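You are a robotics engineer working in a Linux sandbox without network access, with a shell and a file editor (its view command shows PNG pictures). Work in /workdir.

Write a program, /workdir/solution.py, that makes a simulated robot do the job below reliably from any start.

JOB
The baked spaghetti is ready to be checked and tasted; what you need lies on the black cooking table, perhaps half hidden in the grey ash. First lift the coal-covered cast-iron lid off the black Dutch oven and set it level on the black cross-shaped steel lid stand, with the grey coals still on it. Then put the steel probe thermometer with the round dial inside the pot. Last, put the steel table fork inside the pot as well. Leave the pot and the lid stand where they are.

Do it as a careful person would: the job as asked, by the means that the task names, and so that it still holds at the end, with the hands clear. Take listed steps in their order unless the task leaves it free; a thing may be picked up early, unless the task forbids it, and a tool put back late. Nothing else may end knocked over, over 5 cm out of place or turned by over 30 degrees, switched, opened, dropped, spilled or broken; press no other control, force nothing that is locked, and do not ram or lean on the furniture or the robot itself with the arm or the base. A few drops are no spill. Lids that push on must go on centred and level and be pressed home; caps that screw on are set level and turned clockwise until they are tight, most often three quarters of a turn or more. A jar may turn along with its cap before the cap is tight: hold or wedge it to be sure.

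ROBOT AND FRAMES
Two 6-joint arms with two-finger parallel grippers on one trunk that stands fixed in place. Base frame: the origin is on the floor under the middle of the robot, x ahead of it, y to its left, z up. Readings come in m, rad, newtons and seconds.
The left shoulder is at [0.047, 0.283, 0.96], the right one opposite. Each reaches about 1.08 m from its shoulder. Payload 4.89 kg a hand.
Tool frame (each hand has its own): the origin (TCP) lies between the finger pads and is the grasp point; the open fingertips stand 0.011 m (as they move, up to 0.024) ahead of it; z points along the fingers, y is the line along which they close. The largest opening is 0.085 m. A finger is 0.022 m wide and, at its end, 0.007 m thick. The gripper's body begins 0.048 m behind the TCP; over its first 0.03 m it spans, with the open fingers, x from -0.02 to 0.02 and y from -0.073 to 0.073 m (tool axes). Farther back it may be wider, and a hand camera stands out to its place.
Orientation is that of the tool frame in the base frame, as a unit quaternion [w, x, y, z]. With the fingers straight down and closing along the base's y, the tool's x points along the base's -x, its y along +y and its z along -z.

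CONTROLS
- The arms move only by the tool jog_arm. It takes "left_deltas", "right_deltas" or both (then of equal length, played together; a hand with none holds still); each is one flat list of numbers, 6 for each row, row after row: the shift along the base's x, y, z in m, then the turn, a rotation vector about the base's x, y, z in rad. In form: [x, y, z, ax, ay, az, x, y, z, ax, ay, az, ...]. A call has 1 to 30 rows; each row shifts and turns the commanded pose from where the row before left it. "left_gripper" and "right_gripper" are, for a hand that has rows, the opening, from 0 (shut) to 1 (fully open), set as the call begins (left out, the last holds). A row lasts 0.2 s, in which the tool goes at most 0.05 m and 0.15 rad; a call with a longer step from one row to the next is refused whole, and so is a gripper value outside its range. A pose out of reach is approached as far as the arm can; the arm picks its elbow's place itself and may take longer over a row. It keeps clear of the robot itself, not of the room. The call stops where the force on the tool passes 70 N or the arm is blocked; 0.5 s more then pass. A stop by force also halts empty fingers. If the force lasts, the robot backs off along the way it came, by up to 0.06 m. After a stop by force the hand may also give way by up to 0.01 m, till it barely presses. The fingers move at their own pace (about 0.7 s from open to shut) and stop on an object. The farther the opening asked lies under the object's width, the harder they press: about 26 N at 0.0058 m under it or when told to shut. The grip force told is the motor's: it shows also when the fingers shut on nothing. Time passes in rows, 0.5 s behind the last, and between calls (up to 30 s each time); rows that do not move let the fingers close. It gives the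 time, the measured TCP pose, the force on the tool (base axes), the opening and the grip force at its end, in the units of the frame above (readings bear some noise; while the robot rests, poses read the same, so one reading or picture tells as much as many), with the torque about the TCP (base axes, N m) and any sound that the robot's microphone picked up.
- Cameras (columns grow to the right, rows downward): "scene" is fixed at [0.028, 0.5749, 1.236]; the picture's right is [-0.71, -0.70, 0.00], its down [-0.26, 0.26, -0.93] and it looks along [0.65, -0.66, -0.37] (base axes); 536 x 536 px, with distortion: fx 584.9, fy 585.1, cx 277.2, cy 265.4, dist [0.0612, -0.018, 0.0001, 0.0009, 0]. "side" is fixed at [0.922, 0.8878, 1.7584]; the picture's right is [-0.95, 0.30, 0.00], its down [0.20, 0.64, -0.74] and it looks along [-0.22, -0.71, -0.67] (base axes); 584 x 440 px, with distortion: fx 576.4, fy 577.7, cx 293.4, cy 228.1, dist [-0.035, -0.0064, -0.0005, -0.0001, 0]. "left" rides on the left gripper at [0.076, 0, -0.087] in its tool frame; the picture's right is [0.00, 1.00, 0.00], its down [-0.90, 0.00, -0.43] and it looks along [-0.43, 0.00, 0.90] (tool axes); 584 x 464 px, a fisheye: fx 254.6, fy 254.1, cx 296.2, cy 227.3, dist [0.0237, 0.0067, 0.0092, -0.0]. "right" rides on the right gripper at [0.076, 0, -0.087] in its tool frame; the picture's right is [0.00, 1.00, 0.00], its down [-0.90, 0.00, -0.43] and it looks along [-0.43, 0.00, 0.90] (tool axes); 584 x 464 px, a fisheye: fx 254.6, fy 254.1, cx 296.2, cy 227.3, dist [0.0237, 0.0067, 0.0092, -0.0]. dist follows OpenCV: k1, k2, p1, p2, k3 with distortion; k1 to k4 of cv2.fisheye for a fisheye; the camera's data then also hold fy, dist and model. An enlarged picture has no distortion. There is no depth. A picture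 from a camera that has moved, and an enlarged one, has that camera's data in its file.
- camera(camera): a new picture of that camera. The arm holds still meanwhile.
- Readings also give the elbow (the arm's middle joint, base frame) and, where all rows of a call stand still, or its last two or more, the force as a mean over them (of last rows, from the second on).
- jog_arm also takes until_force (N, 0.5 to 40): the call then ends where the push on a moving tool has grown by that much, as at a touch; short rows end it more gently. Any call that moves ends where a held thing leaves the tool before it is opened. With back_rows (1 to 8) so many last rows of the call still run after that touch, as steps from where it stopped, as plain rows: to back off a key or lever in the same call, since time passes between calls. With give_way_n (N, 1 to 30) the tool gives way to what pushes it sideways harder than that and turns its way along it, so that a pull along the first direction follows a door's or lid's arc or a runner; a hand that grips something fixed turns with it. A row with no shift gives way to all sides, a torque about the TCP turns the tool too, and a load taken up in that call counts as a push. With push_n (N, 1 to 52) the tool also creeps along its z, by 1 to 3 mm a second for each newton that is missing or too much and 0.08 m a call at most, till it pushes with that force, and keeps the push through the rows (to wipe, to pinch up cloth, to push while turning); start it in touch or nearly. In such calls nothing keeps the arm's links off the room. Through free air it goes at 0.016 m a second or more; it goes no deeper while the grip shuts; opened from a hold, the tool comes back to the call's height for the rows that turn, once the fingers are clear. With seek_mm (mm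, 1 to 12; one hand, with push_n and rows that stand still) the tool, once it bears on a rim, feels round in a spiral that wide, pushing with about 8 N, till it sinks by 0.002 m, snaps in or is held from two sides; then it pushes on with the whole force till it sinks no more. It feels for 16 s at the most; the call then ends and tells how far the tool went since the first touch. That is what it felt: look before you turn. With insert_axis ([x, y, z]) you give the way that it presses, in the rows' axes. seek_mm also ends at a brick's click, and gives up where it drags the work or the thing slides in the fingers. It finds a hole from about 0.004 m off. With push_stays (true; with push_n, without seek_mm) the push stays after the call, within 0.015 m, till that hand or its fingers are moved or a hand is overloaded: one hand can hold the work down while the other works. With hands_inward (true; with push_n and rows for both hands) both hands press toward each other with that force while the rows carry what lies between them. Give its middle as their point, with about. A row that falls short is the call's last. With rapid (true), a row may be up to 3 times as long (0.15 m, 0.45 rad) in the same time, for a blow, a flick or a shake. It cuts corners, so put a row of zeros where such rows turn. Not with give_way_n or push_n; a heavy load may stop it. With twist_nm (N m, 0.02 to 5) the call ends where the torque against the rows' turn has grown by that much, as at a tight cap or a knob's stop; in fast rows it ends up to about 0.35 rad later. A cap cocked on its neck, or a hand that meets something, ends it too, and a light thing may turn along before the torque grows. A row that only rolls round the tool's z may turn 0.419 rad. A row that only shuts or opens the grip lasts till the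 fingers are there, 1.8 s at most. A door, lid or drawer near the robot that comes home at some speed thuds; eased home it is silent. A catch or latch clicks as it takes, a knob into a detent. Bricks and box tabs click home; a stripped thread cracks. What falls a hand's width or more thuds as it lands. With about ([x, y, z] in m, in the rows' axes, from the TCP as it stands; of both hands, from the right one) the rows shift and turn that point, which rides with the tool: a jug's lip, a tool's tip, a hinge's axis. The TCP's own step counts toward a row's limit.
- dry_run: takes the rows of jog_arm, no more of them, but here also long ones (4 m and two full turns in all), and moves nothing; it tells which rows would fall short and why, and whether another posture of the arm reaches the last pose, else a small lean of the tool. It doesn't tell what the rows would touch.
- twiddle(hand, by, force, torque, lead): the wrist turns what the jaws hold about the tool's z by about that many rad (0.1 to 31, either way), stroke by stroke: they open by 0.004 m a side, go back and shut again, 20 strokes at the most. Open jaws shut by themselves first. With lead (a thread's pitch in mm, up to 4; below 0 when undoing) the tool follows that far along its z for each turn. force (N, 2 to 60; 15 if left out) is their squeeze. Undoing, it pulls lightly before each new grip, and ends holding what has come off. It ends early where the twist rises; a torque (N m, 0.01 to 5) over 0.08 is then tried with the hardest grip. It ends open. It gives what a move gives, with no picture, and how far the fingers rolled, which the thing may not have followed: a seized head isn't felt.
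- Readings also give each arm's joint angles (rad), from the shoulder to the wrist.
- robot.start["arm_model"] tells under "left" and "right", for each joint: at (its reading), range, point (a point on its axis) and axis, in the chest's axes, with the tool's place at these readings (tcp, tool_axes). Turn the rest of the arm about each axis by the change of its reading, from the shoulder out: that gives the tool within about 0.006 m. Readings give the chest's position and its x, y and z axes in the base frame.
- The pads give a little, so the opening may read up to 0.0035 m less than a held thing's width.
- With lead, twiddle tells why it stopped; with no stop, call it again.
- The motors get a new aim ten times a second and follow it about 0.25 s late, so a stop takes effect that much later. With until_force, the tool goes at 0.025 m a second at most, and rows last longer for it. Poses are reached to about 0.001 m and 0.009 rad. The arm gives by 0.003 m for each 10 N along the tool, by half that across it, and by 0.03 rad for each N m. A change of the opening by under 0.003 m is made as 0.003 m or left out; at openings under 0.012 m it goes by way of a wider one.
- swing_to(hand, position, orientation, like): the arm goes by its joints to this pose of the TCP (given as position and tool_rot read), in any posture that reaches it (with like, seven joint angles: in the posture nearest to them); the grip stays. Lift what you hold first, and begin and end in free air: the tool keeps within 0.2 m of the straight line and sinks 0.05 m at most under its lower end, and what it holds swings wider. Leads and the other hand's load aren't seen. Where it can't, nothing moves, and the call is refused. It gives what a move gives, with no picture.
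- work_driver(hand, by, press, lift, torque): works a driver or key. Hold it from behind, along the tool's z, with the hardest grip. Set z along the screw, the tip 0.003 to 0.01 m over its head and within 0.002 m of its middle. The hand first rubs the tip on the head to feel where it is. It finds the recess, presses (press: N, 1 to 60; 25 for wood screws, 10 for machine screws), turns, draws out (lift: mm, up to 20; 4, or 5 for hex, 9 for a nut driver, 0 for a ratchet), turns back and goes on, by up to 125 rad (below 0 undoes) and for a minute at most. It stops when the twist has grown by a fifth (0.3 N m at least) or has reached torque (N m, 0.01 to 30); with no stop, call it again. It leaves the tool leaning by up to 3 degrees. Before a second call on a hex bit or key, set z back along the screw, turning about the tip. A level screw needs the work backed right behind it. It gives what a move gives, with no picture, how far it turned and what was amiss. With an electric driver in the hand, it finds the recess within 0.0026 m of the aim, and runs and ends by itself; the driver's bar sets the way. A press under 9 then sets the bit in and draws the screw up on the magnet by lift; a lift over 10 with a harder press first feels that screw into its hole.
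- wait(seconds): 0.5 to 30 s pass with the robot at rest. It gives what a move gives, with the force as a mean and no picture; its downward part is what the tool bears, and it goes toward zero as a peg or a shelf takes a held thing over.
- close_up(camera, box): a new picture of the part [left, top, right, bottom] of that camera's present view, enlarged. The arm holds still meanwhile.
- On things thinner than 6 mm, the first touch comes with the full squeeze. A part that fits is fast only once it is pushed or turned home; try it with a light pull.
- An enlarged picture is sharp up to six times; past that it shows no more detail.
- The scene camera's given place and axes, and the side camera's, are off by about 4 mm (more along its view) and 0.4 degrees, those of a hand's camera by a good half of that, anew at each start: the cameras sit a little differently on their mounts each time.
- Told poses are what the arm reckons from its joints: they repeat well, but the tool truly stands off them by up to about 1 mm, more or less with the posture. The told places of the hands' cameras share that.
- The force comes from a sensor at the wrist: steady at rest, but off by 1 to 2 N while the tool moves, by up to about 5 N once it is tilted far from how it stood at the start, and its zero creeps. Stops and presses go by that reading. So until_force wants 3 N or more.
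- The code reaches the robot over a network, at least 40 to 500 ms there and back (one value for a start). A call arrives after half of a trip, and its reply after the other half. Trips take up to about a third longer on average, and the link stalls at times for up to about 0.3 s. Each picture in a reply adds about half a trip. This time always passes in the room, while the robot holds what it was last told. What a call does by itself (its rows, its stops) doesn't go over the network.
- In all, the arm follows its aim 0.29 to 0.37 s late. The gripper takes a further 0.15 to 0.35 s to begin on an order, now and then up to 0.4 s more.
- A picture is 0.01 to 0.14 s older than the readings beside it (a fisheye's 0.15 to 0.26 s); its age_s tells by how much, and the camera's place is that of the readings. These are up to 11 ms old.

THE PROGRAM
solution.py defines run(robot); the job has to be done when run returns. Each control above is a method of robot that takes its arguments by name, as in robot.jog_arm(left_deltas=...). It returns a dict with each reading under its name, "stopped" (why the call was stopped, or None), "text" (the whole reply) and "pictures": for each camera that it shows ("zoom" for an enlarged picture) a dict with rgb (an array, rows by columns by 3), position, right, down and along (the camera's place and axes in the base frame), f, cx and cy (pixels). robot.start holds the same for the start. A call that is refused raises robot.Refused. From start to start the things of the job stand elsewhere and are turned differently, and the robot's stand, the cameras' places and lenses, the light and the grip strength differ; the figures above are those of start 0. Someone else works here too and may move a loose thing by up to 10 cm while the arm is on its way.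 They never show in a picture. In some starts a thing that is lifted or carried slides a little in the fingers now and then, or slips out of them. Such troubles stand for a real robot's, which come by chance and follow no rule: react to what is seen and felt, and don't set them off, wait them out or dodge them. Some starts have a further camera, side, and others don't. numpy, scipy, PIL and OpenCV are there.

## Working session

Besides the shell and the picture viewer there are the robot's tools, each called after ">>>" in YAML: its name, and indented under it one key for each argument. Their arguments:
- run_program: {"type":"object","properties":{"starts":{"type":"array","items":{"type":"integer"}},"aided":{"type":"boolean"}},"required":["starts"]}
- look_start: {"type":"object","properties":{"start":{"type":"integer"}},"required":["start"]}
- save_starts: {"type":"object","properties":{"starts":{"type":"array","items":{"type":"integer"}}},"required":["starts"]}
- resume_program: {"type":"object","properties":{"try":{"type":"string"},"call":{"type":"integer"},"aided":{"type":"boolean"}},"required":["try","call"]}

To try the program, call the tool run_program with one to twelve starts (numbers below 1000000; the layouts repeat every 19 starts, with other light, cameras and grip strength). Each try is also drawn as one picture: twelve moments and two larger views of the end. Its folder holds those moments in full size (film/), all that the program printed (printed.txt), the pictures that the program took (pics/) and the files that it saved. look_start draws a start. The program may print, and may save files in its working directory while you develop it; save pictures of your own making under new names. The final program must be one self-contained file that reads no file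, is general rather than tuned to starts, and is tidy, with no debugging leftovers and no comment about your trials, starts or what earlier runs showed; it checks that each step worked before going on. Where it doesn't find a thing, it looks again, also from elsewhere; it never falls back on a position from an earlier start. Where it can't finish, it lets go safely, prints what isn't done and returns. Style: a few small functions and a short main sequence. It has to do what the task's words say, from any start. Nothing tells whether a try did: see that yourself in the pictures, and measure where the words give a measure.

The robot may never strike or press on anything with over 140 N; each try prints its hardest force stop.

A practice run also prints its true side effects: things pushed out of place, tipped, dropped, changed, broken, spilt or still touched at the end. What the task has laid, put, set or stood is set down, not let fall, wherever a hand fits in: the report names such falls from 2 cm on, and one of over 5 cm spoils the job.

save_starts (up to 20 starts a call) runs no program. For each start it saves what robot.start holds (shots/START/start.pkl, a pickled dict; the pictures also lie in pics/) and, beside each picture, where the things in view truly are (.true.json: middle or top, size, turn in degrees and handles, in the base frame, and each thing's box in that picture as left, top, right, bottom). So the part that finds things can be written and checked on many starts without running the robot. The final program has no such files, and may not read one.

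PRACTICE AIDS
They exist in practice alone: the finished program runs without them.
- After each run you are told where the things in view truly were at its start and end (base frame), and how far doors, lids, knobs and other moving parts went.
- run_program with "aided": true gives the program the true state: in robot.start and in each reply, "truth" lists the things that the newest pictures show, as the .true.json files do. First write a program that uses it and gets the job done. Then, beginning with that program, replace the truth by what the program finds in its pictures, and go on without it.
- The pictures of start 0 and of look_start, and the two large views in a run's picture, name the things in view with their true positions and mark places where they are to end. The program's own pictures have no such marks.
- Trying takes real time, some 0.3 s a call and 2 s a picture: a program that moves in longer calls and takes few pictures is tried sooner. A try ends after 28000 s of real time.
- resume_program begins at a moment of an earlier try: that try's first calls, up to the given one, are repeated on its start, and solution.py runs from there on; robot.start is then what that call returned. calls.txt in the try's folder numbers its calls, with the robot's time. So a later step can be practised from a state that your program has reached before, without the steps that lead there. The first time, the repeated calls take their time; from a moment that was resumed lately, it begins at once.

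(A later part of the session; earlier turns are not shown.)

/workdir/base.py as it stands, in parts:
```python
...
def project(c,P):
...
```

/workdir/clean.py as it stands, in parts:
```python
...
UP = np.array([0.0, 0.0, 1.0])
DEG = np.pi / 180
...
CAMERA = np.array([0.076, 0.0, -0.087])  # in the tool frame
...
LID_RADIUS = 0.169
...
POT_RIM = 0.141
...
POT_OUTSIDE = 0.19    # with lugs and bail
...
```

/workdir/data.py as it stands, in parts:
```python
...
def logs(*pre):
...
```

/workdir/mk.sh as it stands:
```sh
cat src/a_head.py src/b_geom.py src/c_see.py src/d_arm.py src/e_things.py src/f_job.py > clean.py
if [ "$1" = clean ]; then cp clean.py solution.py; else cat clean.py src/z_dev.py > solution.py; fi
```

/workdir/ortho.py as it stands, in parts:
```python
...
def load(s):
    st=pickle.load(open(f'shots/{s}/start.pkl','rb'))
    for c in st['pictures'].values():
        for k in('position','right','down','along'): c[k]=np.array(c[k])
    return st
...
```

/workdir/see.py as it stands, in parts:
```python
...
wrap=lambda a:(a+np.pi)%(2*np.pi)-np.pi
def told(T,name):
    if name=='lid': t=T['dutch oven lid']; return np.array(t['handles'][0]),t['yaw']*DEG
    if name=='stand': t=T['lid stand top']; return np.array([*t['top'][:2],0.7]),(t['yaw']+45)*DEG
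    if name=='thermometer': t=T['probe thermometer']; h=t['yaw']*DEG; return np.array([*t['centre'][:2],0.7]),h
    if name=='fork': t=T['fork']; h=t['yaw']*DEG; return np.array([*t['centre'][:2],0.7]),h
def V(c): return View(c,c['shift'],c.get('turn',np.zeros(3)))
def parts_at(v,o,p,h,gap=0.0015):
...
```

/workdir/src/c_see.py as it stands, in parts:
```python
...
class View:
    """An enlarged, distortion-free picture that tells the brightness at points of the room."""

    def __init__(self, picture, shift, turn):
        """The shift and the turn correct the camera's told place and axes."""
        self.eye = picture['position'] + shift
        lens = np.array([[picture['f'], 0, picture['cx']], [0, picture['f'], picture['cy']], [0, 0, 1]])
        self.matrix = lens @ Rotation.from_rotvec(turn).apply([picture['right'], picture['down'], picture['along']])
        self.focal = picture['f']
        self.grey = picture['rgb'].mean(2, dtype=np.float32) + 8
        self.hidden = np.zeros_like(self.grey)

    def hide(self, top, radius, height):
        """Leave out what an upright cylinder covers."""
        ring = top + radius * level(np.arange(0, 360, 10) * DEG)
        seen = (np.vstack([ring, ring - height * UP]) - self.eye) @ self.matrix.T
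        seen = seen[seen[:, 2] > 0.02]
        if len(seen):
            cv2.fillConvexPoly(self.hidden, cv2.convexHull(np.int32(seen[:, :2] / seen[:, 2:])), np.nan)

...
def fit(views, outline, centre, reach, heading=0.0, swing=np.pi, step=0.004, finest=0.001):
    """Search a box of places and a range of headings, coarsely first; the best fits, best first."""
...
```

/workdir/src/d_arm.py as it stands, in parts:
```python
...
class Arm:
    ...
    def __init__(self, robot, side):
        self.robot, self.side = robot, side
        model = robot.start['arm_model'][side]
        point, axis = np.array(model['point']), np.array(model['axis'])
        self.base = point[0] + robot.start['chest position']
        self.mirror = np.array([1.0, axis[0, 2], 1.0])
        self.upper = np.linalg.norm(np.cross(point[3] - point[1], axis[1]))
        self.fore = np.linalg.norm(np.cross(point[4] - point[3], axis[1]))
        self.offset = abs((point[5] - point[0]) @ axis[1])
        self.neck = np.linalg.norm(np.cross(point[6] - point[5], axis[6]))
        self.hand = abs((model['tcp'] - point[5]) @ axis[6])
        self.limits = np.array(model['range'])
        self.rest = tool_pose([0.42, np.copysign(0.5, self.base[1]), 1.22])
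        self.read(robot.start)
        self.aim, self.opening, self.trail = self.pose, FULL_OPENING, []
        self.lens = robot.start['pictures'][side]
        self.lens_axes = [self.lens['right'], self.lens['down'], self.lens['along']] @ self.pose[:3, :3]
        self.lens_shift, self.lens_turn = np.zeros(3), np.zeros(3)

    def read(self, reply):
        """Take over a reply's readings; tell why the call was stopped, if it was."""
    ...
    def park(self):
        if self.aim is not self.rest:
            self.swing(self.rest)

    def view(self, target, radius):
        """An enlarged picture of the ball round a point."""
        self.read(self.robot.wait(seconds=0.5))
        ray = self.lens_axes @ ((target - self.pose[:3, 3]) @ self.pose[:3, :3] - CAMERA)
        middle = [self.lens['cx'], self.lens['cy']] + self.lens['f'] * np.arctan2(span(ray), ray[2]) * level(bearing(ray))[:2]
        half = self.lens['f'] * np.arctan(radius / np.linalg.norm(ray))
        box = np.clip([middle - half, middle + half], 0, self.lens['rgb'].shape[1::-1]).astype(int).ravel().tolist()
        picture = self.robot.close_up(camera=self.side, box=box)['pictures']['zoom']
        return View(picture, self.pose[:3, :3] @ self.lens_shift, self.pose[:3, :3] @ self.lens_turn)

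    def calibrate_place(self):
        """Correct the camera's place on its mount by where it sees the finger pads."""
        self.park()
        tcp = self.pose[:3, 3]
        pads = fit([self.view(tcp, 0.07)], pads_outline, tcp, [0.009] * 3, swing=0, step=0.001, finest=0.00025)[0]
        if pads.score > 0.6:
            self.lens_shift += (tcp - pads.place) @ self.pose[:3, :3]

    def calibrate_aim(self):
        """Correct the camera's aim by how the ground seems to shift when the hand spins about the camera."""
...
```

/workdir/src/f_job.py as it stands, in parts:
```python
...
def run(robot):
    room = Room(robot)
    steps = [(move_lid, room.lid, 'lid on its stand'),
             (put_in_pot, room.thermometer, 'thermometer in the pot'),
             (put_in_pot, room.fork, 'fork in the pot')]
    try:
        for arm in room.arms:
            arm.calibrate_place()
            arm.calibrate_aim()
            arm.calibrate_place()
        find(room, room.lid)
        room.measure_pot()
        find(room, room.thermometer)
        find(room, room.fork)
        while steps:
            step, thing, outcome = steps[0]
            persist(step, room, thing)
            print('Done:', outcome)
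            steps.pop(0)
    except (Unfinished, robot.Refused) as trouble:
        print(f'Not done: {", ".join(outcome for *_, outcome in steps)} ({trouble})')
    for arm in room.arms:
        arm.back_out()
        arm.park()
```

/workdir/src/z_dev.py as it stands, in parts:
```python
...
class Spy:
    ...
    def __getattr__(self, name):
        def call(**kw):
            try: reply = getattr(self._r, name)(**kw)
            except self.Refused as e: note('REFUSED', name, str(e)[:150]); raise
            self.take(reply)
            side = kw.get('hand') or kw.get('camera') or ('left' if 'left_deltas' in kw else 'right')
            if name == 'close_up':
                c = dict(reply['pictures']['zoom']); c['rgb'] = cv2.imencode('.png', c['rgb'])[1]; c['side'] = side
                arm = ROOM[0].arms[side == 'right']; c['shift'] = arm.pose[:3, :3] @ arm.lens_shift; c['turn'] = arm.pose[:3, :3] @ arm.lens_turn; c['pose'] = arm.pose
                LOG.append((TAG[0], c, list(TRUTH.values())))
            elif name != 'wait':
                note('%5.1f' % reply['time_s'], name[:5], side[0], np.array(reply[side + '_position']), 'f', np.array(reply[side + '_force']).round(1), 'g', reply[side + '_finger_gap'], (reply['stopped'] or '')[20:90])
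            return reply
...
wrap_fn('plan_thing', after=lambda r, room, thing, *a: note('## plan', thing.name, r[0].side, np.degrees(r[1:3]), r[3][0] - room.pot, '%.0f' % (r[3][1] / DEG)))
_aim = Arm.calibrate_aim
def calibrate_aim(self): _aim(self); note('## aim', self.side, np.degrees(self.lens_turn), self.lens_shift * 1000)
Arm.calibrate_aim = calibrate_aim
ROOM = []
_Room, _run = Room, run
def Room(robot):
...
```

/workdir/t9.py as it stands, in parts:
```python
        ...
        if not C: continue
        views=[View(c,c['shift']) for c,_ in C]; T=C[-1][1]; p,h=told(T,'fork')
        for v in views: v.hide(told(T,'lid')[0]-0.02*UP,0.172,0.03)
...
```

View /workdir/v/a.png

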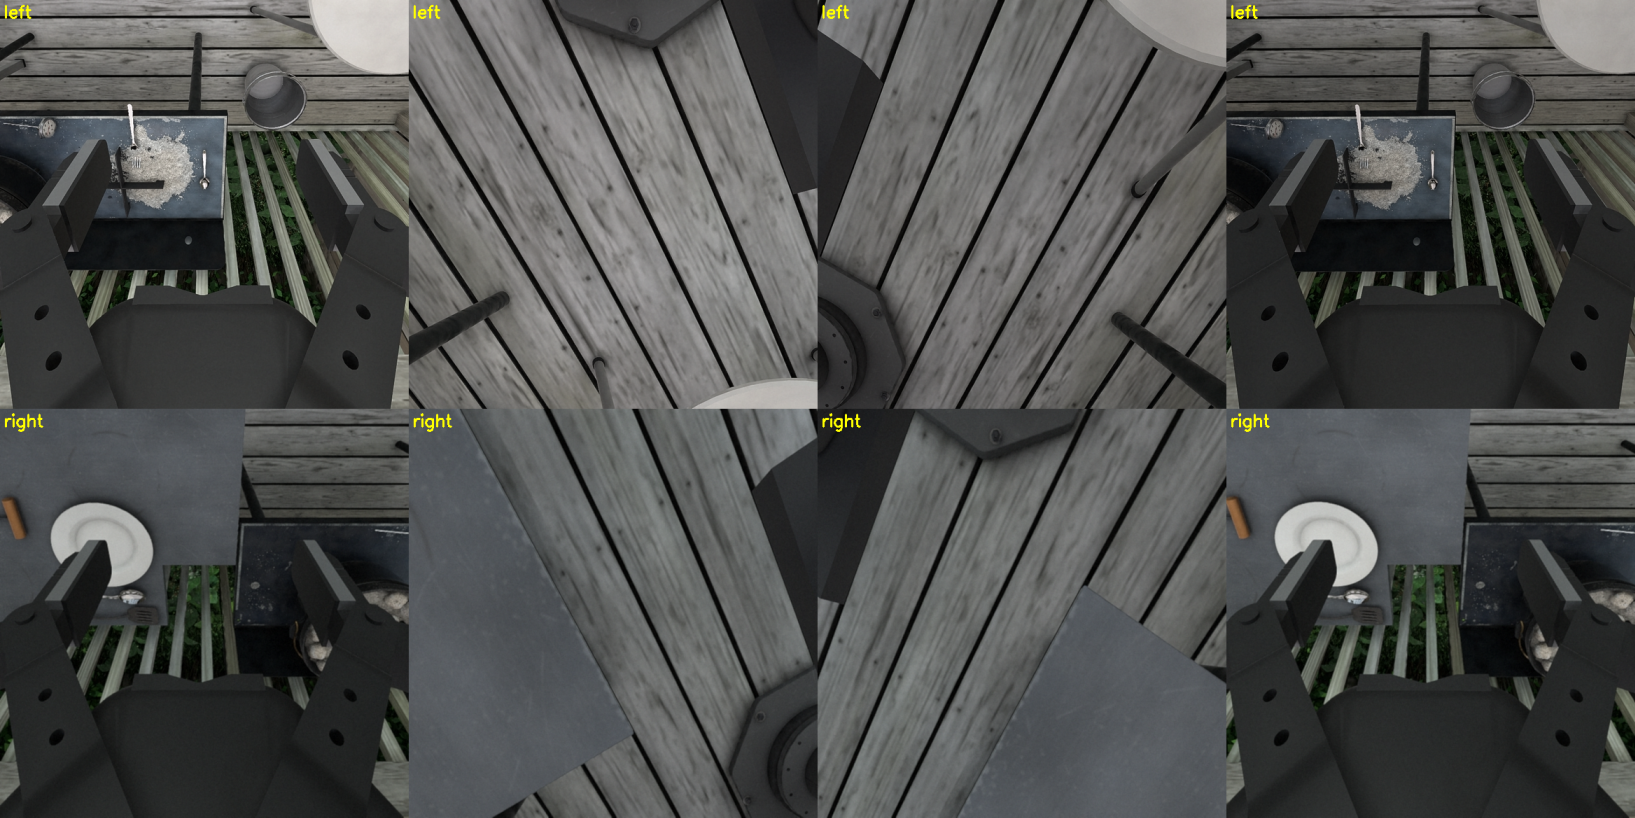

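```bash
cd /workdir && python3 - <<'E'
def sub(f,a,b):
    s=open(f).read(); assert s.count(a)==1,(f,a,s.count(a)); open(f,'w').write(s.replace(a,b))
sub('src/c_see.py','''    def __init__(self, picture, shift, turn):
        """The shift and the turn correct the camera's told place and axes."""
        self.eye = picture['position'] + shift
        lens = np.array([[picture['f'], 0, picture['cx']], [0, picture['f'], picture['cy']], [0, 0, 1]])
        self.matrix = lens @ Rotation.from_rotvec(turn).apply([picture['right'], picture['down'], picture['along']])
''','''    def __init__(self, picture, shift):
        self.eye = picture['position'] + shift
        lens = np.array([[picture['f'], 0, picture['cx']], [0, picture['f'], picture['cy']], [0, 0, 1]])
        self.matrix = lens @ [picture['right'], picture['down'], picture['along']]
''')
sub('src/d_arm.py','''        self.lens_shift, self.lens_turn = np.zeros(3), np.zeros(3)
''','''        self.lens_shift = np.zeros(3)
''')
s=open('src/d_arm.py').read(); i=s.index("        return View(picture, self.pose")
open('src/d_arm.py','w').write(s[:i]+'''        return View(picture, self.pose[:3, :3] @ self.lens_shift)

    def calibrate(self):
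        """Correct the camera's place on its mount by where it sees the finger pads."""
        self.park()
        tcp = self.pose[:3, 3]
        pads = fit([self.view(tcp, 0.07)], pads_outline, tcp, [0.009] * 3, swing=0, step=0.001, finest=0.00025)[0]
        if pads.score > 0.6:
            self.lens_shift = (tcp - pads.place) @ self.pose[:3, :3]


''')
sub('src/f_job.py','''            arm.calibrate_place()
            arm.calibrate_aim()
            arm.calibrate_place()
''','''            arm.calibrate()
''')
sub('src/z_dev.py',"c['turn'] = arm.pose[:3, :3] @ arm.lens_turn; ","")
s=open('src/z_dev.py').read(); i=s.index('_aim = Arm'); j=s.index('ROOM = []\n'); open('src/z_dev.py','w').write(s[:i]+s[j:])
sub('see.py',"View(c,c['shift'],c.get('turn',np.zeros(3)))","View(c,c['shift'])")
E
sh mk.sh
cat > conv.py <<'E'
# give the old logs the camera shift and the new tags
from see import *
import base,json,glob,pickle
def pinhole(c,f=500,size=(640,300),cx=320,cy=-10):
    u,v=np.meshgrid(np.arange(size[0]),np.arange(size[1]))
    P=c['position']+((u-cx)/f)[...,None]*c['right']+((v-cy)/f)[...,None]*c['down']+c['along']
    uv=base.project(c,P.reshape(-1,3)).astype(np.float32).reshape(size[1],size[0],2)
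    return dict(position=c['position'],right=c['right'],down=c['down'],along=c['along'],f=f,cx=cx,cy=cy,rgb=cv2.remap(np.ascontiguousarray(c['rgb']),uv[...,0],uv[...,1],cv2.INTER_CUBIC))
def tool_axes(c):
    z=0.9020*c['along']-0.4317*c['down']; y=c['right']; return np.stack([np.cross(y,z),y,z],1)
F=np.diag([-1.,1,-1])
def calib(c):
    c=pinhole(c); A=tool_axes(c); d=dict(c); d['position']=F@CAMERA
    for k in('right','down','along'): d[k]=F@(c[k]@A)
    return -F@fit([View(d,0)],pads_outline,np.zeros(3),[.008]*3,0,0,.001,.00025)[0].place
for n,L in logs('019*','020_start2','020_start6','021_*'):
    D=dict(zip(('left','right'),[calib(c) for tag,c,T in L if tag=='start']))
    P=[(f.split('_')[-1][:-5],np.array(json.load(open(f))['position'])) for f in glob.glob(f'runs/{n}/pics/*_left.json')+glob.glob(f'runs/{n}/pics/*_right.json')]
    out=[]
    for tag,c,T in L:
        if 'model' in c: continue
        c['side']=min(P,key=lambda f:np.linalg.norm(f[1]-c['position']))[0]; c['shift']=tool_axes(c)@D[c['side']]
        tag={'lid':'find lid','stand':'find lid stand','probe thermometer':'find thermometer','fork':'find fork','near probe thermometer':'near thermometer'}.get(tag,tag)
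        c['rgb']=cv2.imencode('.png',c['rgb'])[1]; out.append((tag,c,list(T.values())))
    os.makedirs('runs/old_'+n[4:],exist_ok=True); pickle.dump(out,open(f'runs/old_{n[4:]}/log.pkl','wb'))
E
python3 conv.py
cat >> see.py <<'E'
O={'lid':handle_outline,'stand':stand_outline,'thermometer':thermometer_outline,'fork':fork_outline}
def centred(c,p):
    v=V(c); q=(p-v.eye)@v.matrix.T; u=q[:2]/q[2]; return np.linalg.norm(u-292)<130 and .3<np.linalg.norm(p-v.eye)<.43
def pair(L,name):
    C=[(c,T) for tag,c,T in L if tag=='find '+('lid stand' if name=='stand' else name)]
    for (a,T),(b,_) in zip(C,C[1:]):
        try: p=told(T,name)[0]
        except KeyError: continue
        if centred(a,p) and centred(b,p): return [a,b],T
    return None,None
def mask(v,T):
    bar=told(T,'lid')[0]; v.hide(np.array([*T['dutch oven']['centre'][:2],.7+POT_RIM]),POT_OUTSIDE-.015,POT_RIM); v.hide(bar-.02*UP,LID_RADIUS+.003,.03); return v
E
cat > t10.py <<'E'
from see import *
R={}
for n,L in logs(*sys.argv[1:]):
    for name,o in O.items():
        C,T=pair(L,name)
        if not C: continue
        p,h=told(T,name); W=(lambda c,T:V(c)) if name=='lid' else (lambda c,T:mask(V(c),T))
        under=name=='fork' and told(T,'lid')[0][2]<.85
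        if under: o=haft_outline
        views=[W(c,T) for c in C]
        f=fit(views,o,p,[.008,.008,.012],h,.05,.002,.0005)[0]; r=[f.score,*(f.place-p)*1000,wrap(f.heading-h)/DEG]
        N=[(c,T) for tag,c,T in L if tag=='near '+name and np.linalg.norm(c['position']-p)<.3][:1]
        if N:
            o=haft_outline if name=='fork' else o
            g=fit(views+[W(*N[0])],o,f.place,[.006,.006,.008],f.heading,.06,.001,.0005)[0]; r+=[g.score,*(g.place-p)*1000]
        else: r+=[np.nan]*4
        R.setdefault(name+'_under'*bool(under),[]).append(r)
for k,r in R.items():
    r=np.array(r); print(k,len(r))
    for nm,fn in(('mean',np.nanmean),('std',np.nanstd),('min',np.nanmin),('max',np.nanmax)): print('  ',nm.ljust(4),fn(r,0).round(2))
E
python3 t10.py 'old_*' '024_*' '025_start42' '025_start48'
```

```text
lid 15
   mean [ 0.79  0.23 -0.27 -2.    0.38  0.75  0.08 -0.04 -0.83]
   std  [0.05 0.7  1.08 2.4  0.45 0.05 0.61 0.9  0.75]
   min  [ 0.68 -1.   -2.5  -6.    0.    0.62 -1.   -2.   -2.  ]
   max  [0.87 2.   1.5  3.   1.15 0.81 1.5  1.   0.5 ]
thermometer 15
   mean [ 0.95 -0.67 -0.47  1.93  0.42  0.9  -0.5  -0.29  1.75]
   std  [0.01 0.85 1.51 4.34 0.44 0.05 0.61 1.28 2.76]
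   min  [ 0.94 -2.   -3.   -9.   -0.57  0.79 -1.5  -2.   -3.  ]
   max  [0.96 1.   3.   7.5  1.15 0.95 0.5  3.   5.5 ]
fork 3
   mean [0.73 1.83 0.17 2.   0.    nan  nan  nan  nan]
   std  [0.04 0.62 0.85 2.48 0.    nan  nan  nan  nan]
   min  [ 0.7  1.  -1.  -1.5  0.   nan  nan  nan  nan]
   max  [0.78 2.5  1.   4.   0.    nan  nan  nan  nan]
stand 14
   mean [ 0.79 -0.68  0.64 -0.54 -0.29   nan   nan   nan   nan]
   std  [0.05 1.11 0.87 3.23 0.42  nan  nan  nan  nan]
   min  [ 0.65 -2.   -1.   -8.   -1.15   nan   nan   nan   nan]
   max  [0.84 2.5  2.   3.   0.57  nan  nan  nan  nan]
fork_under 10
   mean [ 0.86  0.2  -1.7  -1.6  -1.09  0.84  0.3  -0.2  -1.5 ]
   std  [0.04 1.19 1.38 2.32 1.04 0.03 1.03 0.81 1.76]
   min  [ 0.8  -1.5  -4.   -7.5  -2.29  0.78 -1.5  -1.   -5.  ]
   max  [0.93 2.   0.5  2.   1.15 0.89 1.5  1.5  1.5 ]
```

```bash
cd /workdir; cat mk.sh; wc -l src/*.py; cat src/a_head.py src/b_geom.py src/c_see.py
```

```text
cat src/a_head.py src/b_geom.py src/c_see.py src/d_arm.py src/e_things.py src/f_job.py > clean.py
if [ "$1" = clean ]; then cp clean.py solution.py; else cat clean.py src/z_dev.py > solution.py; fi
   41 src/a_head.py
   65 src/b_geom.py
  168 src/c_see.py
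  144 src/d_arm.py
  184 src/e_things.py
  220 src/f_job.py
   65 src/z_dev.py
  887 total
"""Hook the Dutch oven's lid onto its stand, then lay the thermometer and the fork in the pot.

The lid is too heavy for a pinch, so it rides on the lower finger of an open, nearly level hand.
Things are found by fitting their outlines to pictures from the hand cameras.
Lengths are in metres, angles in radians; a pose is a 4 x 4 matrix in the base frame.
"""
from collections import namedtuple
from itertools import product

import cv2
import numpy as np
from scipy.spatial.transform import Rotation

UP = np.array([0.0, 0.0, 1.0])
DEG = np.pi / 180
ATTEMPTS = 4

CAMERA = np.array([0.076, 0.0, -0.087])  # in the tool frame
FULL_OPENING = 0.085
HOOK_DEPTH = 0.043    # from the fingertip to the notch behind the pad
HOOK_SIDE = 0.036     # from the hand's axis to a bar that lies on the open finger

TABLE_HEIGHT = 0.7    # roughly; it is measured with the lid
BAR_ON_POT = 0.187    # the lid's handle bar over the table
BAR_ON_STAND = 0.085
LID_RADIUS = 0.169
LID_WEIGHT = 36.0     # newtons
POT_RIM = 0.141
POT_INSIDE = 0.152
POT_OUTSIDE = 0.19    # with lugs and bail
FOOD_LEVEL = 0.095


class Setback(Exception):
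    """An attempt went wrong; the step can be tried again."""


class Unfinished(Exception):
    """A step cannot be done."""


# ---------------------------------------------------------------- geometry

def level(heading):
    return np.stack([np.cos(heading), np.sin(heading), np.zeros_like(heading)], -1)


def bearing(vector):
    return np.arctan2(vector[..., 1], vector[..., 0])


def span(vector):
    return np.hypot(vector[..., 0], vector[..., 1])


def dot(a, b):
    return (a * b).sum(-1)


def unit(vector):
    return vector / np.linalg.norm(vector, axis=-1, keepdims=True)


def tool_pose(place, heading=0.0, tilt=0.0, roll=0.0):
    """Fingers down, then tilted toward the heading and rolled about their own axis."""
    pose = np.eye(4)
    pose[:3, :3] = Rotation.from_euler('ZYZ', [heading, np.pi - tilt, roll]).as_matrix()
    pose[:3, 3] = place
    return pose


def shifted(pose, shift):
    pose = pose.copy()
    pose[:3, 3] += shift
    return pose


def between(start, end, shares):
    """Poses on the straight way from start to end."""
    turn = Rotation.from_matrix(end[:3, :3] @ start[:3, :3].T).as_rotvec()
    poses = np.tile(start, (len(shares), 1, 1))
    poses[:, :3, :3] = Rotation.from_rotvec(np.outer(shares, turn)).as_matrix() @ start[:3, :3]
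    poses[:, :3, 3] += np.outer(shares, end[:3, 3] - start[:3, 3])
    return poses


def through(*poses):
    return np.concatenate([between(a, b, np.linspace(0, 1, 9)) for a, b in zip(poses, poses[1:])])


def post(top, radius):
    """Obstacles are upright rings (middle of the top, inner radius, outer radius); a post has no hole."""
    return top, -np.inf, radius


def clearance(points, radii, rings):
    """The least gap between balls and rings."""
    least = np.inf
    for top, inner, outer in rings:
        out, above = span(points - top), (points - top)[..., 2]
        beside = np.maximum(inner - out, out - outer)
        gap = np.where((beside > 0) & (above > 0), np.hypot(beside, above), np.maximum(beside, above))
        least = min(least, (gap - radii).min())
    return least


# ---------------------------------------------------------------- outlines
# An outline is a list of parts. A part holds pairs of points, the first of which looks lighter than the
# second; they lie that gap to either side of the thing's edge, as seen from the eye.

def flanks(line, radii, eye, gap):
    """The two edges of a light rod."""
    across = unit(np.cross(np.gradient(line, axis=0) / radii, (line - eye) / radii))
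    normal = unit(across / radii)
    inward = np.minimum(gap, dot(radii * across, normal))[:, None]
    return [line + side * (radii * across + np.stack([-inward * normal, gap * normal])) for side in (1, -1)]


def versus(points, *shifts):
    return np.hstack([np.stack([points, points + shift]) for shift in shifts])


def halves(parts):
    return [half for part in parts for half in np.array_split(part, 2, 1)]


def dark(parts):
    return [part[::-1] for part in parts]


def pads_outline(eye, gap):
    """The light side faces of the open pads, on a hand that points down."""
    edges = [(np.linspace([-0.011, 0.0425, 0.022], [-0.011, 0.0425, -0.007], 6), [-0.7, 0.7, 0]),
             (np.linspace([-0.011, 0.044, 0.0265], [-0.011, 0.048, 0.0265], 6), [-0.4, 0, -0.9])]
    return [[1, side, 1] * (edge + np.multiply.outer([[gap], [-gap]], normal))
            for side in (1, -1) for edge, normal in edges]


def ash_outline(eye, gap):
    """The light ash inside the lid's dark rim."""
    spokes = level(np.arange(0, 360, 10) * DEG)
    return np.split(np.stack([0.135 * spokes - 0.033 * UP, 0.162 * spokes - 0.022 * UP]), 6, 1)


def handle_outline(eye, gap):
    """The lid's dark arch and the three legs that stand up round it."""
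    arc = level(np.linspace(15, 165, 15) * DEG)[:, [0, 2, 1]]
    arch = np.sign(arc) * np.abs(arc) ** 0.9 * [0.0345, 0, 0.05] - 0.0485 * UP
    legs = [0.085 * level(angle * DEG) - np.outer([0.025, 0.015, 0.005], UP) for angle in (90, 210, 330)]
    return dark(halves(flanks(arch, 0.0047, eye, gap)) + [np.hstack(flanks(leg, 0.0083, eye, gap)) for leg in legs])


def stand_outline(eye, gap):
    arms = [np.outer(np.linspace(0.025, 0.1, 6), level(angle * DEG)) + 0.025 * UP for angle in (0, 90, 180, 270)]
    return dark([flank for arm in arms for flank in flanks(arm, np.array([0.0025, 0.0025, 0.013]), eye, max(gap, 0.004))])


def thermometer_outline(eye, gap):
    """The stem slopes down to the table from the dial, whose top flat mirrors the sky."""
    stem = np.linspace([-0.038, 0, 0.022], [0.064, 0, 0.002], 8)
    flat = np.linspace([-0.057, -0.011, 0.0515], [-0.057, 0.011, 0.0515], 3)
    tip = versus(stem[-1:], [0.009 + gap, 0, 0], [0.025, 0, 0])
    dial = [versus(flat, [side * 0.01, 0, 0], [side * 0.03, 0, 0]) for side in (1, -1)]
    return [np.hstack(flanks(stem[1::2], 0.0016, eye, 0.007)), tip, *dial, *halves(flanks(stem, 0.0016, eye, gap))]


def shaft(first, last, count, eye, gap):
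    """A stretch of the fork's flat shaft."""
    line = np.linspace([first, 0, 0.006], [last, 0, 0.006], count)
    widths = np.interp(line[:, 0], [-0.056, 0.014, 0.036], [0.0052, 0.0025, 0.01])
    return flanks(line, np.outer(widths, [1, 1, 0.2]), eye, gap)


def haft_outline(eye, gap):
    """The end of the fork's handle, which may be all that shows beside the lid."""
    tip = np.array([[gap - 0.095, 0, 0.006]])
    ends = [versus(tip, [-2 * gap - 0.002, 0, 0]), versus(tip, [-0.012, 0, 0], [-0.025, 0, 0])]
    ends += [versus(tip, [0, side * 0.011, 0], [0, side * 0.02, 0]) for side in (1, -1)]
    return [np.hstack(shaft(-0.091, -0.044, 4, eye, 0.006)), *ends, *halves(shaft(-0.091, -0.036, 8, eye, gap))]


def fork_outline(eye, gap):
    tines = [np.array([[0.082, y, 0.014], [0.092, y, 0.018]]) for y in (-0.01, -0.0033, 0.0033, 0.01)]
    edges = np.hstack([flank for tine in tines for flank in flanks(tine, 0.0012, eye, min(gap, 0.002))])
    return haft_outline(eye, gap) + shaft(-0.025, 0.035, 6, eye, gap) + halves([edges])


# ---------------------------------------------------------------- fitting outlines to pictures

Fit = namedtuple('Fit', 'score place heading')


class View:
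    """An enlarged, distortion-free picture that tells the brightness at points of the room."""

    def __init__(self, picture, shift):
        self.eye = picture['position'] + shift
        lens = np.array([[picture['f'], 0, picture['cx']], [0, picture['f'], picture['cy']], [0, 0, 1]])
        self.matrix = lens @ [picture['right'], picture['down'], picture['along']]
        self.focal = picture['f']
        self.grey = picture['rgb'].mean(2, dtype=np.float32) + 8
        self.hidden = np.zeros_like(self.grey)

    def hide(self, top, radius, height):
        """Leave out what an upright cylinder covers."""
        ring = top + radius * level(np.arange(0, 360, 10) * DEG)
        seen = (np.vstack([ring, ring - height * UP]) - self.eye) @ self.matrix.T
        seen = seen[seen[:, 2] > 0.02]
        if len(seen):
            cv2.fillConvexPoly(self.hidden, cv2.convexHull(np.int32(seen[:, :2] / seen[:, 2:])), np.nan)

    def sampler(self, centre, blur):
        """A function that gives the log brightness at each offset from each place, NaN where unseen."""
        sigma = max(0.5, blur * self.focal / np.linalg.norm(centre - self.eye))
        image = np.log(cv2.GaussianBlur(self.grey, (0, 0), sigma)) + self.hidden

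        def brightness(places, offsets):
            places, offsets = np.float32(self.matrix @ (places - self.eye).T), np.float32(self.matrix @ offsets.T)
            u, v, w = places[:, None] + offsets[:, :, None]
            return cv2.remap(image, u / w, v / w, cv2.INTER_LINEAR, borderValue=np.nan)
        return brightness


def agreement(samplers, outlines, places):
    """How well all parts of an outline are seen at each place: 0 is chance, 1 a perfect fit."""
    total, seen = 0.03, 0.1  # a part that no view shows counts as a poor match
    for brightness, parts in zip(samplers, outlines):
        sizes = [part.shape[1] for part in parts]
        shares = np.float32(np.eye(len(parts)) / sizes).repeat(sizes, 1)
        light, shade = np.hstack(parts)
        contrast = np.tanh(3 * (brightness(places, light) - brightness(places, shade)))
        known = np.isfinite(contrast)
        total, seen = total + shares @ np.where(known, contrast, 0), seen + shares @ known
    return 1 - np.sqrt(np.mean((1 - total / seen) ** 2, 0))


def spread(centre, reach, step):
    return centre + step * np.arange(-round(reach / step), round(reach / step) + 1)


def scan(views, outline, centre, reach, heading, swing, step, gap):
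    """The best fit for each heading and each patch of a box. The outline's first part picks the places to try."""
    grid = np.stack(np.meshgrid(*(spread(c, r, step) for c, r in zip(centre, reach))), -1).reshape(-1, 3)
    samplers = [view.sampler(centre, gap / 2) for view in views]
    for turn in spread(heading, swing, 20 * step):
        spin = Rotation.from_euler('z', turn).as_matrix()
        outlines = [[part @ spin.T for part in outline((view.eye - centre) @ spin, gap)] for view in views]
        for patch in np.array_split(grid, 1 + len(grid) // 10000):
            likely = patch[np.argsort(agreement(samplers, [parts[:1] for parts in outlines], patch))[-800:]]
            scores = agreement(samplers, outlines, likely)
            yield Fit(scores.max(), likely[scores.argmax()], turn)


def distinct(fits, apart):
    """The fits, best first, without those that lie near a better one."""
    kept = []
    for found in sorted(fits, key=lambda found: -found.score):
        if all(np.linalg.norm(found.place - better.place) > apart for better in kept):
            kept.append(found)
    return kept


def fit(views, outline, centre, reach, heading=0.0, swing=np.pi, step=0.004, finest=0.001):
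    """Search a box of places and a range of headings, coarsely first; the best fits, best first."""
    gap = step
    fits = distinct(scan(views, outline, centre, reach, heading, swing, step, gap), 0.02)[:12]
    while step > finest:
        step /= 2
        gap, reach, swing = min(gap, max(step, 0.0015)), np.minimum(reach, 4 * step), min(swing, 40 * step)
        fits = distinct([finer for _, place, turn in fits
                         for finer in scan(views, outline, place, reach, turn, swing, step, gap)], 0.02)
    return fits
```

```bash
cd /workdir; cat src/d_arm.py src/e_things.py
```

```text
# ---------------------------------------------------------------- arms

class Arm:
    """One arm with its hand camera. It keeps a trail since its last swing, so that it can back out."""

    BALLS = (12, 6, 4, 4)  # along the forearm and the three wrist links
    RADII = np.repeat((0.06, 0.045, 0.045, 0.042), BALLS)[:, None]

    def __init__(self, robot, side):
        self.robot, self.side = robot, side
        model = robot.start['arm_model'][side]
        point, axis = np.array(model['point']), np.array(model['axis'])
        self.base = point[0] + robot.start['chest position']
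        self.mirror = np.array([1.0, axis[0, 2], 1.0])
        self.upper = np.linalg.norm(np.cross(point[3] - point[1], axis[1]))
        self.fore = np.linalg.norm(np.cross(point[4] - point[3], axis[1]))
        self.offset = abs((point[5] - point[0]) @ axis[1])
        self.neck = np.linalg.norm(np.cross(point[6] - point[5], axis[6]))
        self.hand = abs((model['tcp'] - point[5]) @ axis[6])
        self.limits = np.array(model['range'])
        self.rest = tool_pose([0.42, np.copysign(0.5, self.base[1]), 1.22])
        self.read(robot.start)
        self.aim, self.opening, self.trail = self.pose, FULL_OPENING, []
        self.lens = robot.start['pictures'][side]
        self.lens_axes = [self.lens['right'], self.lens['down'], self.lens['along']] @ self.pose[:3, :3]
        self.lens_shift = np.zeros(3)

    def read(self, reply):
        """Take over a reply's readings; tell why the call was stopped, if it was."""
        self.pose = np.eye(4)
        self.pose[:3, :3] = Rotation.from_quat(np.roll(reply[self.side + '_tool_rot'], -1)).as_matrix()
        self.pose[:3, 3] = reply[self.side + '_position']
        self.load = -reply[self.side + '_force'][2]
        self.gap = reply[self.side + '_finger_gap']
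        return reply.get('stopped')

    def posture(self, poses):
        """Joint angles for the poses, the reach left over, and points along forearm and wrist."""
        place, x, z = self.mirror * np.array([poses[:, :3, 3] - self.base, poses[:, :3, 0], poses[:, :3, 2]])
        wrist = place - self.hand * z
        q1 = bearing(wrist) - np.arcsin(np.minimum(1, self.offset / span(wrist)))
        out, inward = level(q1), level(q1 + np.pi / 2)
        pitch = np.arctan2(dot(z, out), z[:, 2]) - np.pi / 2
        neck = np.sin(pitch)[:, None] * out + np.cos(pitch)[:, None] * UP
        knee = wrist - self.neck * neck
        reach = np.hypot(dot(knee, out), knee[:, 2])
        q4 = np.arccos(np.clip((reach ** 2 - self.upper ** 2 - self.fore ** 2) / (2 * self.upper * self.fore), -1, 1))
        q2 = np.arctan2(dot(knee, out), knee[:, 2]) - np.arctan2(np.sin(q4), self.upper / self.fore + np.cos(q4))
        lowest = self.limits[4].mean() - np.pi
        q5 = (q2 + q4 + np.pi / 2 - pitch - lowest) % (2 * np.pi) + lowest
        q6 = np.arccos(np.clip(dot(z, inward), -1, 1))
        q7 = np.arctan2(dot(np.cross(x, neck), z), -dot(x, neck))
        elbow = self.upper * (np.sin(q2)[:, None] * out + np.cos(q2)[:, None] * UP)
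        cuff = knee - (self.offset - 0.007) * inward
        links = [(elbow, cuff + 0.02 * (cuff - elbow)), (cuff, knee), (knee - 0.02 * neck, wrist), (wrist, wrist + 0.14 * z)]
        points = np.concatenate([np.linspace(a, b, count) for (a, b), count in zip(links, self.BALLS)])
        joints = np.stack([q1, q2, 0 * q1, q4, q5, q6, q7], 1)
        return joints, self.upper + self.fore - reach.max(), points * self.mirror + self.base

    def margin(self, poses, rings):
        """How safe a way is: the least of spare reach, spare joint range and the links' clearance."""
        joints, spare, points = self.posture(poses)
        if np.abs(np.diff(joints, axis=0)).max(initial=0) > np.pi:
            return -1.0
        free = np.minimum(joints - self.limits[:, 0], self.limits[:, 1] - joints)[:, [0, 1, 4, 5, 6]].min()
        return min(2 * spare, 0.2 * free, clearance(points, self.RADII, rings))

    def move(self, goal, speed=0.1, **options):
        """Go straight to a pose, easing in and out; False if the arm was stopped."""
        self.trail.append((self.aim, self.opening))
        turn = Rotation.from_matrix(goal[:3, :3] @ self.aim[:3, :3].T).as_rotvec()
        shift = goal[:3, 3] - self.aim[:3, 3]
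        count = int(np.pi / 2 * max(np.linalg.norm(shift), 0.3 * np.linalg.norm(turn)) / (0.2 * speed)) + 1
        shares = -np.diff(np.cos(np.linspace(0, np.pi, count + 1))) / 2
        rows = np.outer([*shares, 0, 0], [*shift, *turn])
        for first in range(0, len(rows), 30):
            if self.read(self.robot.jog_arm(**{self.side + '_deltas': rows[first:first + 30].ravel().tolist()}, **options)):
                self.aim = self.pose
                return False
        self.aim = goal
        return True

    def go(self, *goals, **options):
        for goal in goals:
            if not self.move(goal, **options):
                raise Setback(f'the {self.side} arm was stopped on its way')

    def grip(self, opening):
        if opening != self.opening:
            self.trail.append((self.aim, self.opening))
            self.opening = opening
            self.read(self.robot.jog_arm(**{self.side + '_deltas': [0.0] * 48, self.side + '_gripper': opening / FULL_OPENING}))

    def holds(self):
        return self.opening == 0 and self.gap > 0.001

    def swing(self, goal):
        """Go through free air to a pose, ending in the posture that the plans assume."""
        turn = np.roll(Rotation.from_matrix(goal[:3, :3]).as_quat(), 1).tolist()
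        like = self.posture(goal[None])[0][0].tolist()
        try:
            stopped = self.read(self.robot.swing_to(hand=self.side, position=goal[:3, 3].tolist(), orientation=turn, like=like))
            self.aim = self.pose if stopped else goal
        except self.robot.Refused:
            self.move(goal, speed=0.15)
        self.trail = []

    def rise(self, height):
        self.move(shifted(self.aim, height * UP))
        self.trail = []

    def back_out(self):
        """Undo the moves since the last swing, which also puts back what the hand carries."""
        if self.opening == 0 and not self.holds():
            self.grip(0.03)
            self.rise(max(0.0, TABLE_HEIGHT + 0.28 - self.aim[2, 3]))
        for pose, opening in self.trail[::-1]:
            self.move(pose, speed=0.04)
            self.grip(opening)
        self.trail = []

    def park(self):
        if self.aim is not self.rest:
            self.swing(self.rest)

    def view(self, target, radius):
        """An enlarged picture of the ball round a point."""
        self.read(self.robot.wait(seconds=0.5))
        ray = self.lens_axes @ ((target - self.pose[:3, 3]) @ self.pose[:3, :3] - CAMERA)
        middle = [self.lens['cx'], self.lens['cy']] + self.lens['f'] * np.arctan2(span(ray), ray[2]) * level(bearing(ray))[:2]
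        half = self.lens['f'] * np.arctan(radius / np.linalg.norm(ray))
        box = np.clip([middle - half, middle + half], 0, self.lens['rgb'].shape[1::-1]).astype(int).ravel().tolist()
        picture = self.robot.close_up(camera=self.side, box=box)['pictures']['zoom']
        return View(picture, self.pose[:3, :3] @ self.lens_shift)

    def calibrate(self):
        """Correct the camera's place on its mount by where it sees the finger pads."""
        self.park()
        tcp = self.pose[:3, 3]
        pads = fit([self.view(tcp, 0.07)], pads_outline, tcp, [0.009] * 3, swing=0, step=0.001, finest=0.00025)[0]
        if pads.score > 0.6:
            self.lens_shift = (tcp - pads.place) @ self.pose[:3, :3]


# ---------------------------------------------------------------- things

class Thing:
    """Place and heading tell where a thing was last seen, and views in which pictures."""

    place, heading, views = None, 0.0, []
    play = 0.0  # how far its height is searched

    def __init__(self, room):
        self.room = room

    def height(self):
        return self.room.table

    def match(self, views, centre, reach):
        return fit(views, self.outline, centre, [reach, reach, 0])


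class Lid(Thing):
    """Its place is the middle of the handle bar."""

    name, sure, size, play = 'lid', 0.55, 0.08, 0.006
    outline = staticmethod(handle_outline)

    def height(self):
        return self.room.table + BAR_ON_POT if self.place is None else self.place[2]

    def match(self, views, centre, reach):
        middles = fit(views, ash_outline, centre, [reach, reach, 0.064], swing=0, step=0.008, finest=0.004)
        if len(views) == 1:
            return middles
        return fit(views, handle_outline, middles[0].place, [0.015] * 3, step=0.003, finest=0.0005)

    def rings(self):
        return [post(self.place - 0.008 * UP, LID_RADIUS)]


class Stand(Thing):
    name, sure = 'lid stand', 0.55

    def match(self, views, centre, reach):
        return fit(views, stand_outline, centre, [reach, reach, 0], swing=np.pi / 4)

    def rings(self):
        spots = product(np.linspace(0.015, 0.1, 7), self.heading + np.arange(4) * np.pi / 2)
        return [post(self.place + out * level(angle) + 0.037 * UP, 0.005) for out, angle in spots]


class Utensil(Thing):
    """A long thing whose place is on the table under its middle.

    Its body is a row of posts (along, radius, height). It is pinched at the point hold (along, height), which
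    then lies that depth ahead of the TCP, with one of the hand's leans and rolls.
    """

    def footing(self, place, heading):
        return place + np.outer(self.body[:, 0], level(heading))

    def rings(self):
        feet = self.footing(self.place, self.heading)
        return [post(foot + height * UP, radius) for foot, (_, radius, height) in zip(feet, self.body)]

    def grasp(self, place, heading, lean, roll):
        pose = tool_pose(place + self.hold[0] * level(heading) + self.hold[1] * UP, heading, lean, roll)
        return shifted(pose, -self.depth * pose[:3, 2])


class Thermometer(Utensil):
    """It is pinched by the faces of its dial, above the stem."""

    name, sure, size = 'thermometer', 0.75, 0.11
    outline = staticmethod(thermometer_outline)
    body = np.linspace([-0.06, 0.03, 0.052], [0.064, 0.008, 0.008], 7)
    hold, depth, opening = (-0.063, 0.026), 0.032, 0.05
    leans, rolls = [-11 * DEG], [-np.pi / 2, np.pi / 2]


class Fork(Utensil):
    """It is pinched near the handle's end, where the fingers may reach down past the table's edge."""

    name, sure, size = 'fork', 0.62, 0.11
    outline = staticmethod(haft_outline)
    body = np.linspace([-0.09, 0.008, 0.012], [0.09, 0.014, 0.022], 9)
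    hold, depth, opening = (-0.082, 0.006), 0.011, 0.04
    leans, rolls = np.array([0, 12, -12, 24, -24]) * DEG, [0, np.pi]

    def match(self, views, centre, reach):
        fits = fit(views, fork_outline, centre, [reach, reach, 0])
        if self.room.lid_is_off():
            hafts = fit(views, haft_outline, centre, [reach, reach, 0])
            fits += [haft for haft in hafts if span(haft.place + 0.085 * level(haft.heading) - self.room.lid.place) < LID_RADIUS]
        return distinct(fits, 0.02)


# ---------------------------------------------------------------- finding things

OVERVIEWS = [((0.82, 0.23), (0.82, -0.23)), ((0.75, 0.42), (0.75, 0.0), (0.75, -0.42)), ((0.95, 0.15), (0.95, -0.3))]


class Room:
    """The arms, and what is known of the table and the things on it."""

    def __init__(self, robot):
        self.arms = [Arm(robot, 'left'), Arm(robot, 'right')]
        self.lid, self.stand, self.thermometer, self.fork = Lid(self), Stand(self), Thermometer(self), Fork(self)
        self.table, self.pot, self.overviews = TABLE_HEIGHT, None, {}

    def measure_pot(self):
        """The pot and the table lie under the lid while that is on."""
        self.pot = self.lid.place - BAR_ON_POT * UP
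        self.table = self.pot[2]

    def lid_is_off(self):
        return span(self.lid.place - self.pot) > LID_RADIUS

    def rings(self, *things):
        """The table, the pot and the things as obstacles."""
        fixed = [] if self.pot is None else [post(self.pot, np.inf), (self.pot + POT_RIM * UP, POT_INSIDE, POT_OUTSIDE)]
        return fixed + [ring for thing in things for ring in thing.rings()]

    def bring(self, arm, pose):
        """Swing one arm to a pose, with the other out of its way."""
        for other in self.arms:
            if other is not arm:
                other.park()
        arm.swing(pose)

    def look(self, target, radius, distance, turn=0.0):
        """A picture from the nearer hand, as steep as its reach allows."""
        arm = min(self.arms, key=lambda arm: span(target - arm.base))
        heading = bearing(target - arm.base) + turn
        for tilt in np.array([26, 34, 42]) * DEG:
            pose = tool_pose(target, heading, tilt - 8 * DEG)
            pose = shifted(pose, distance * (np.cos(tilt) * UP - np.sin(tilt) * level(heading)) - pose[:3, :3] @ CAMERA)
            if arm.margin(pose[None], self.rings()) > 0.02:
                break
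        self.bring(arm, pose)
        return arm.view(target, radius)

    def masked(self, views, thing):
        """The views without the pot and the lid, which may hide the other things."""
        for view in views if thing is not self.lid else []:
            view.hide(self.pot + POT_RIM * UP, POT_OUTSIDE - 0.015, POT_RIM)
            view.hide(self.lid.place - 0.02 * UP, LID_RADIUS + 0.003, 0.03)
        return views


def guesses(room, thing):
    """Where to look for a thing: where it was, then at its likeliest places in one overview after another."""
    if thing.place is not None:
        yield np.array([*thing.place[:2], thing.height()])
        room.overviews.clear()
    for spots in OVERVIEWS:
        fits = []
        for spot in spots:
            target = np.array([*spot, thing.height()])
            if spot not in room.overviews:
                room.overviews[spot] = room.look(np.array([*spot, room.table + 0.05]), 0.4, 0.6)
            fits += thing.match(room.masked([room.overviews[spot]], thing), target, 0.38)
        yield from (found.place for found in distinct(fits, 0.08)[:3])


def find(room, thing):
    """Look at each guess from two sides till the thing is recognised."""
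    for guess in guesses(room, thing):
        views = room.masked([room.look(guess, 0.18, 0.37, turn * DEG) for turn in (-50, 50)], thing)
        found = thing.match(views, guess, 0.1)[0]
        if found.score > thing.sure:
            thing.place, thing.heading, thing.views = found.place, found.heading, views
            return
    raise Unfinished(f'the {thing.name} was not found')


def look_again(room, arm, thing):
    """From just before the thing, make sure that it is still there, and sharpen its place."""
    place = np.array([*thing.place[:2], thing.height()])
    near = room.masked([arm.view(place, thing.size)], thing)
    seen = fit(near, thing.outline, place, [0.016, 0.016, 0], thing.heading, 0.12, step=0.002)[0]
    if seen.score < 0.45 or span(seen.place - place) > 0.008:
        raise Setback(f'the {thing.name} is not where it was')
    reach = [0.006, 0.006, thing.play]
    _, thing.place, thing.heading = fit(thing.views + near, thing.outline, place, reach, thing.heading, 0.06, 0.001, 0.0005)[0]
```

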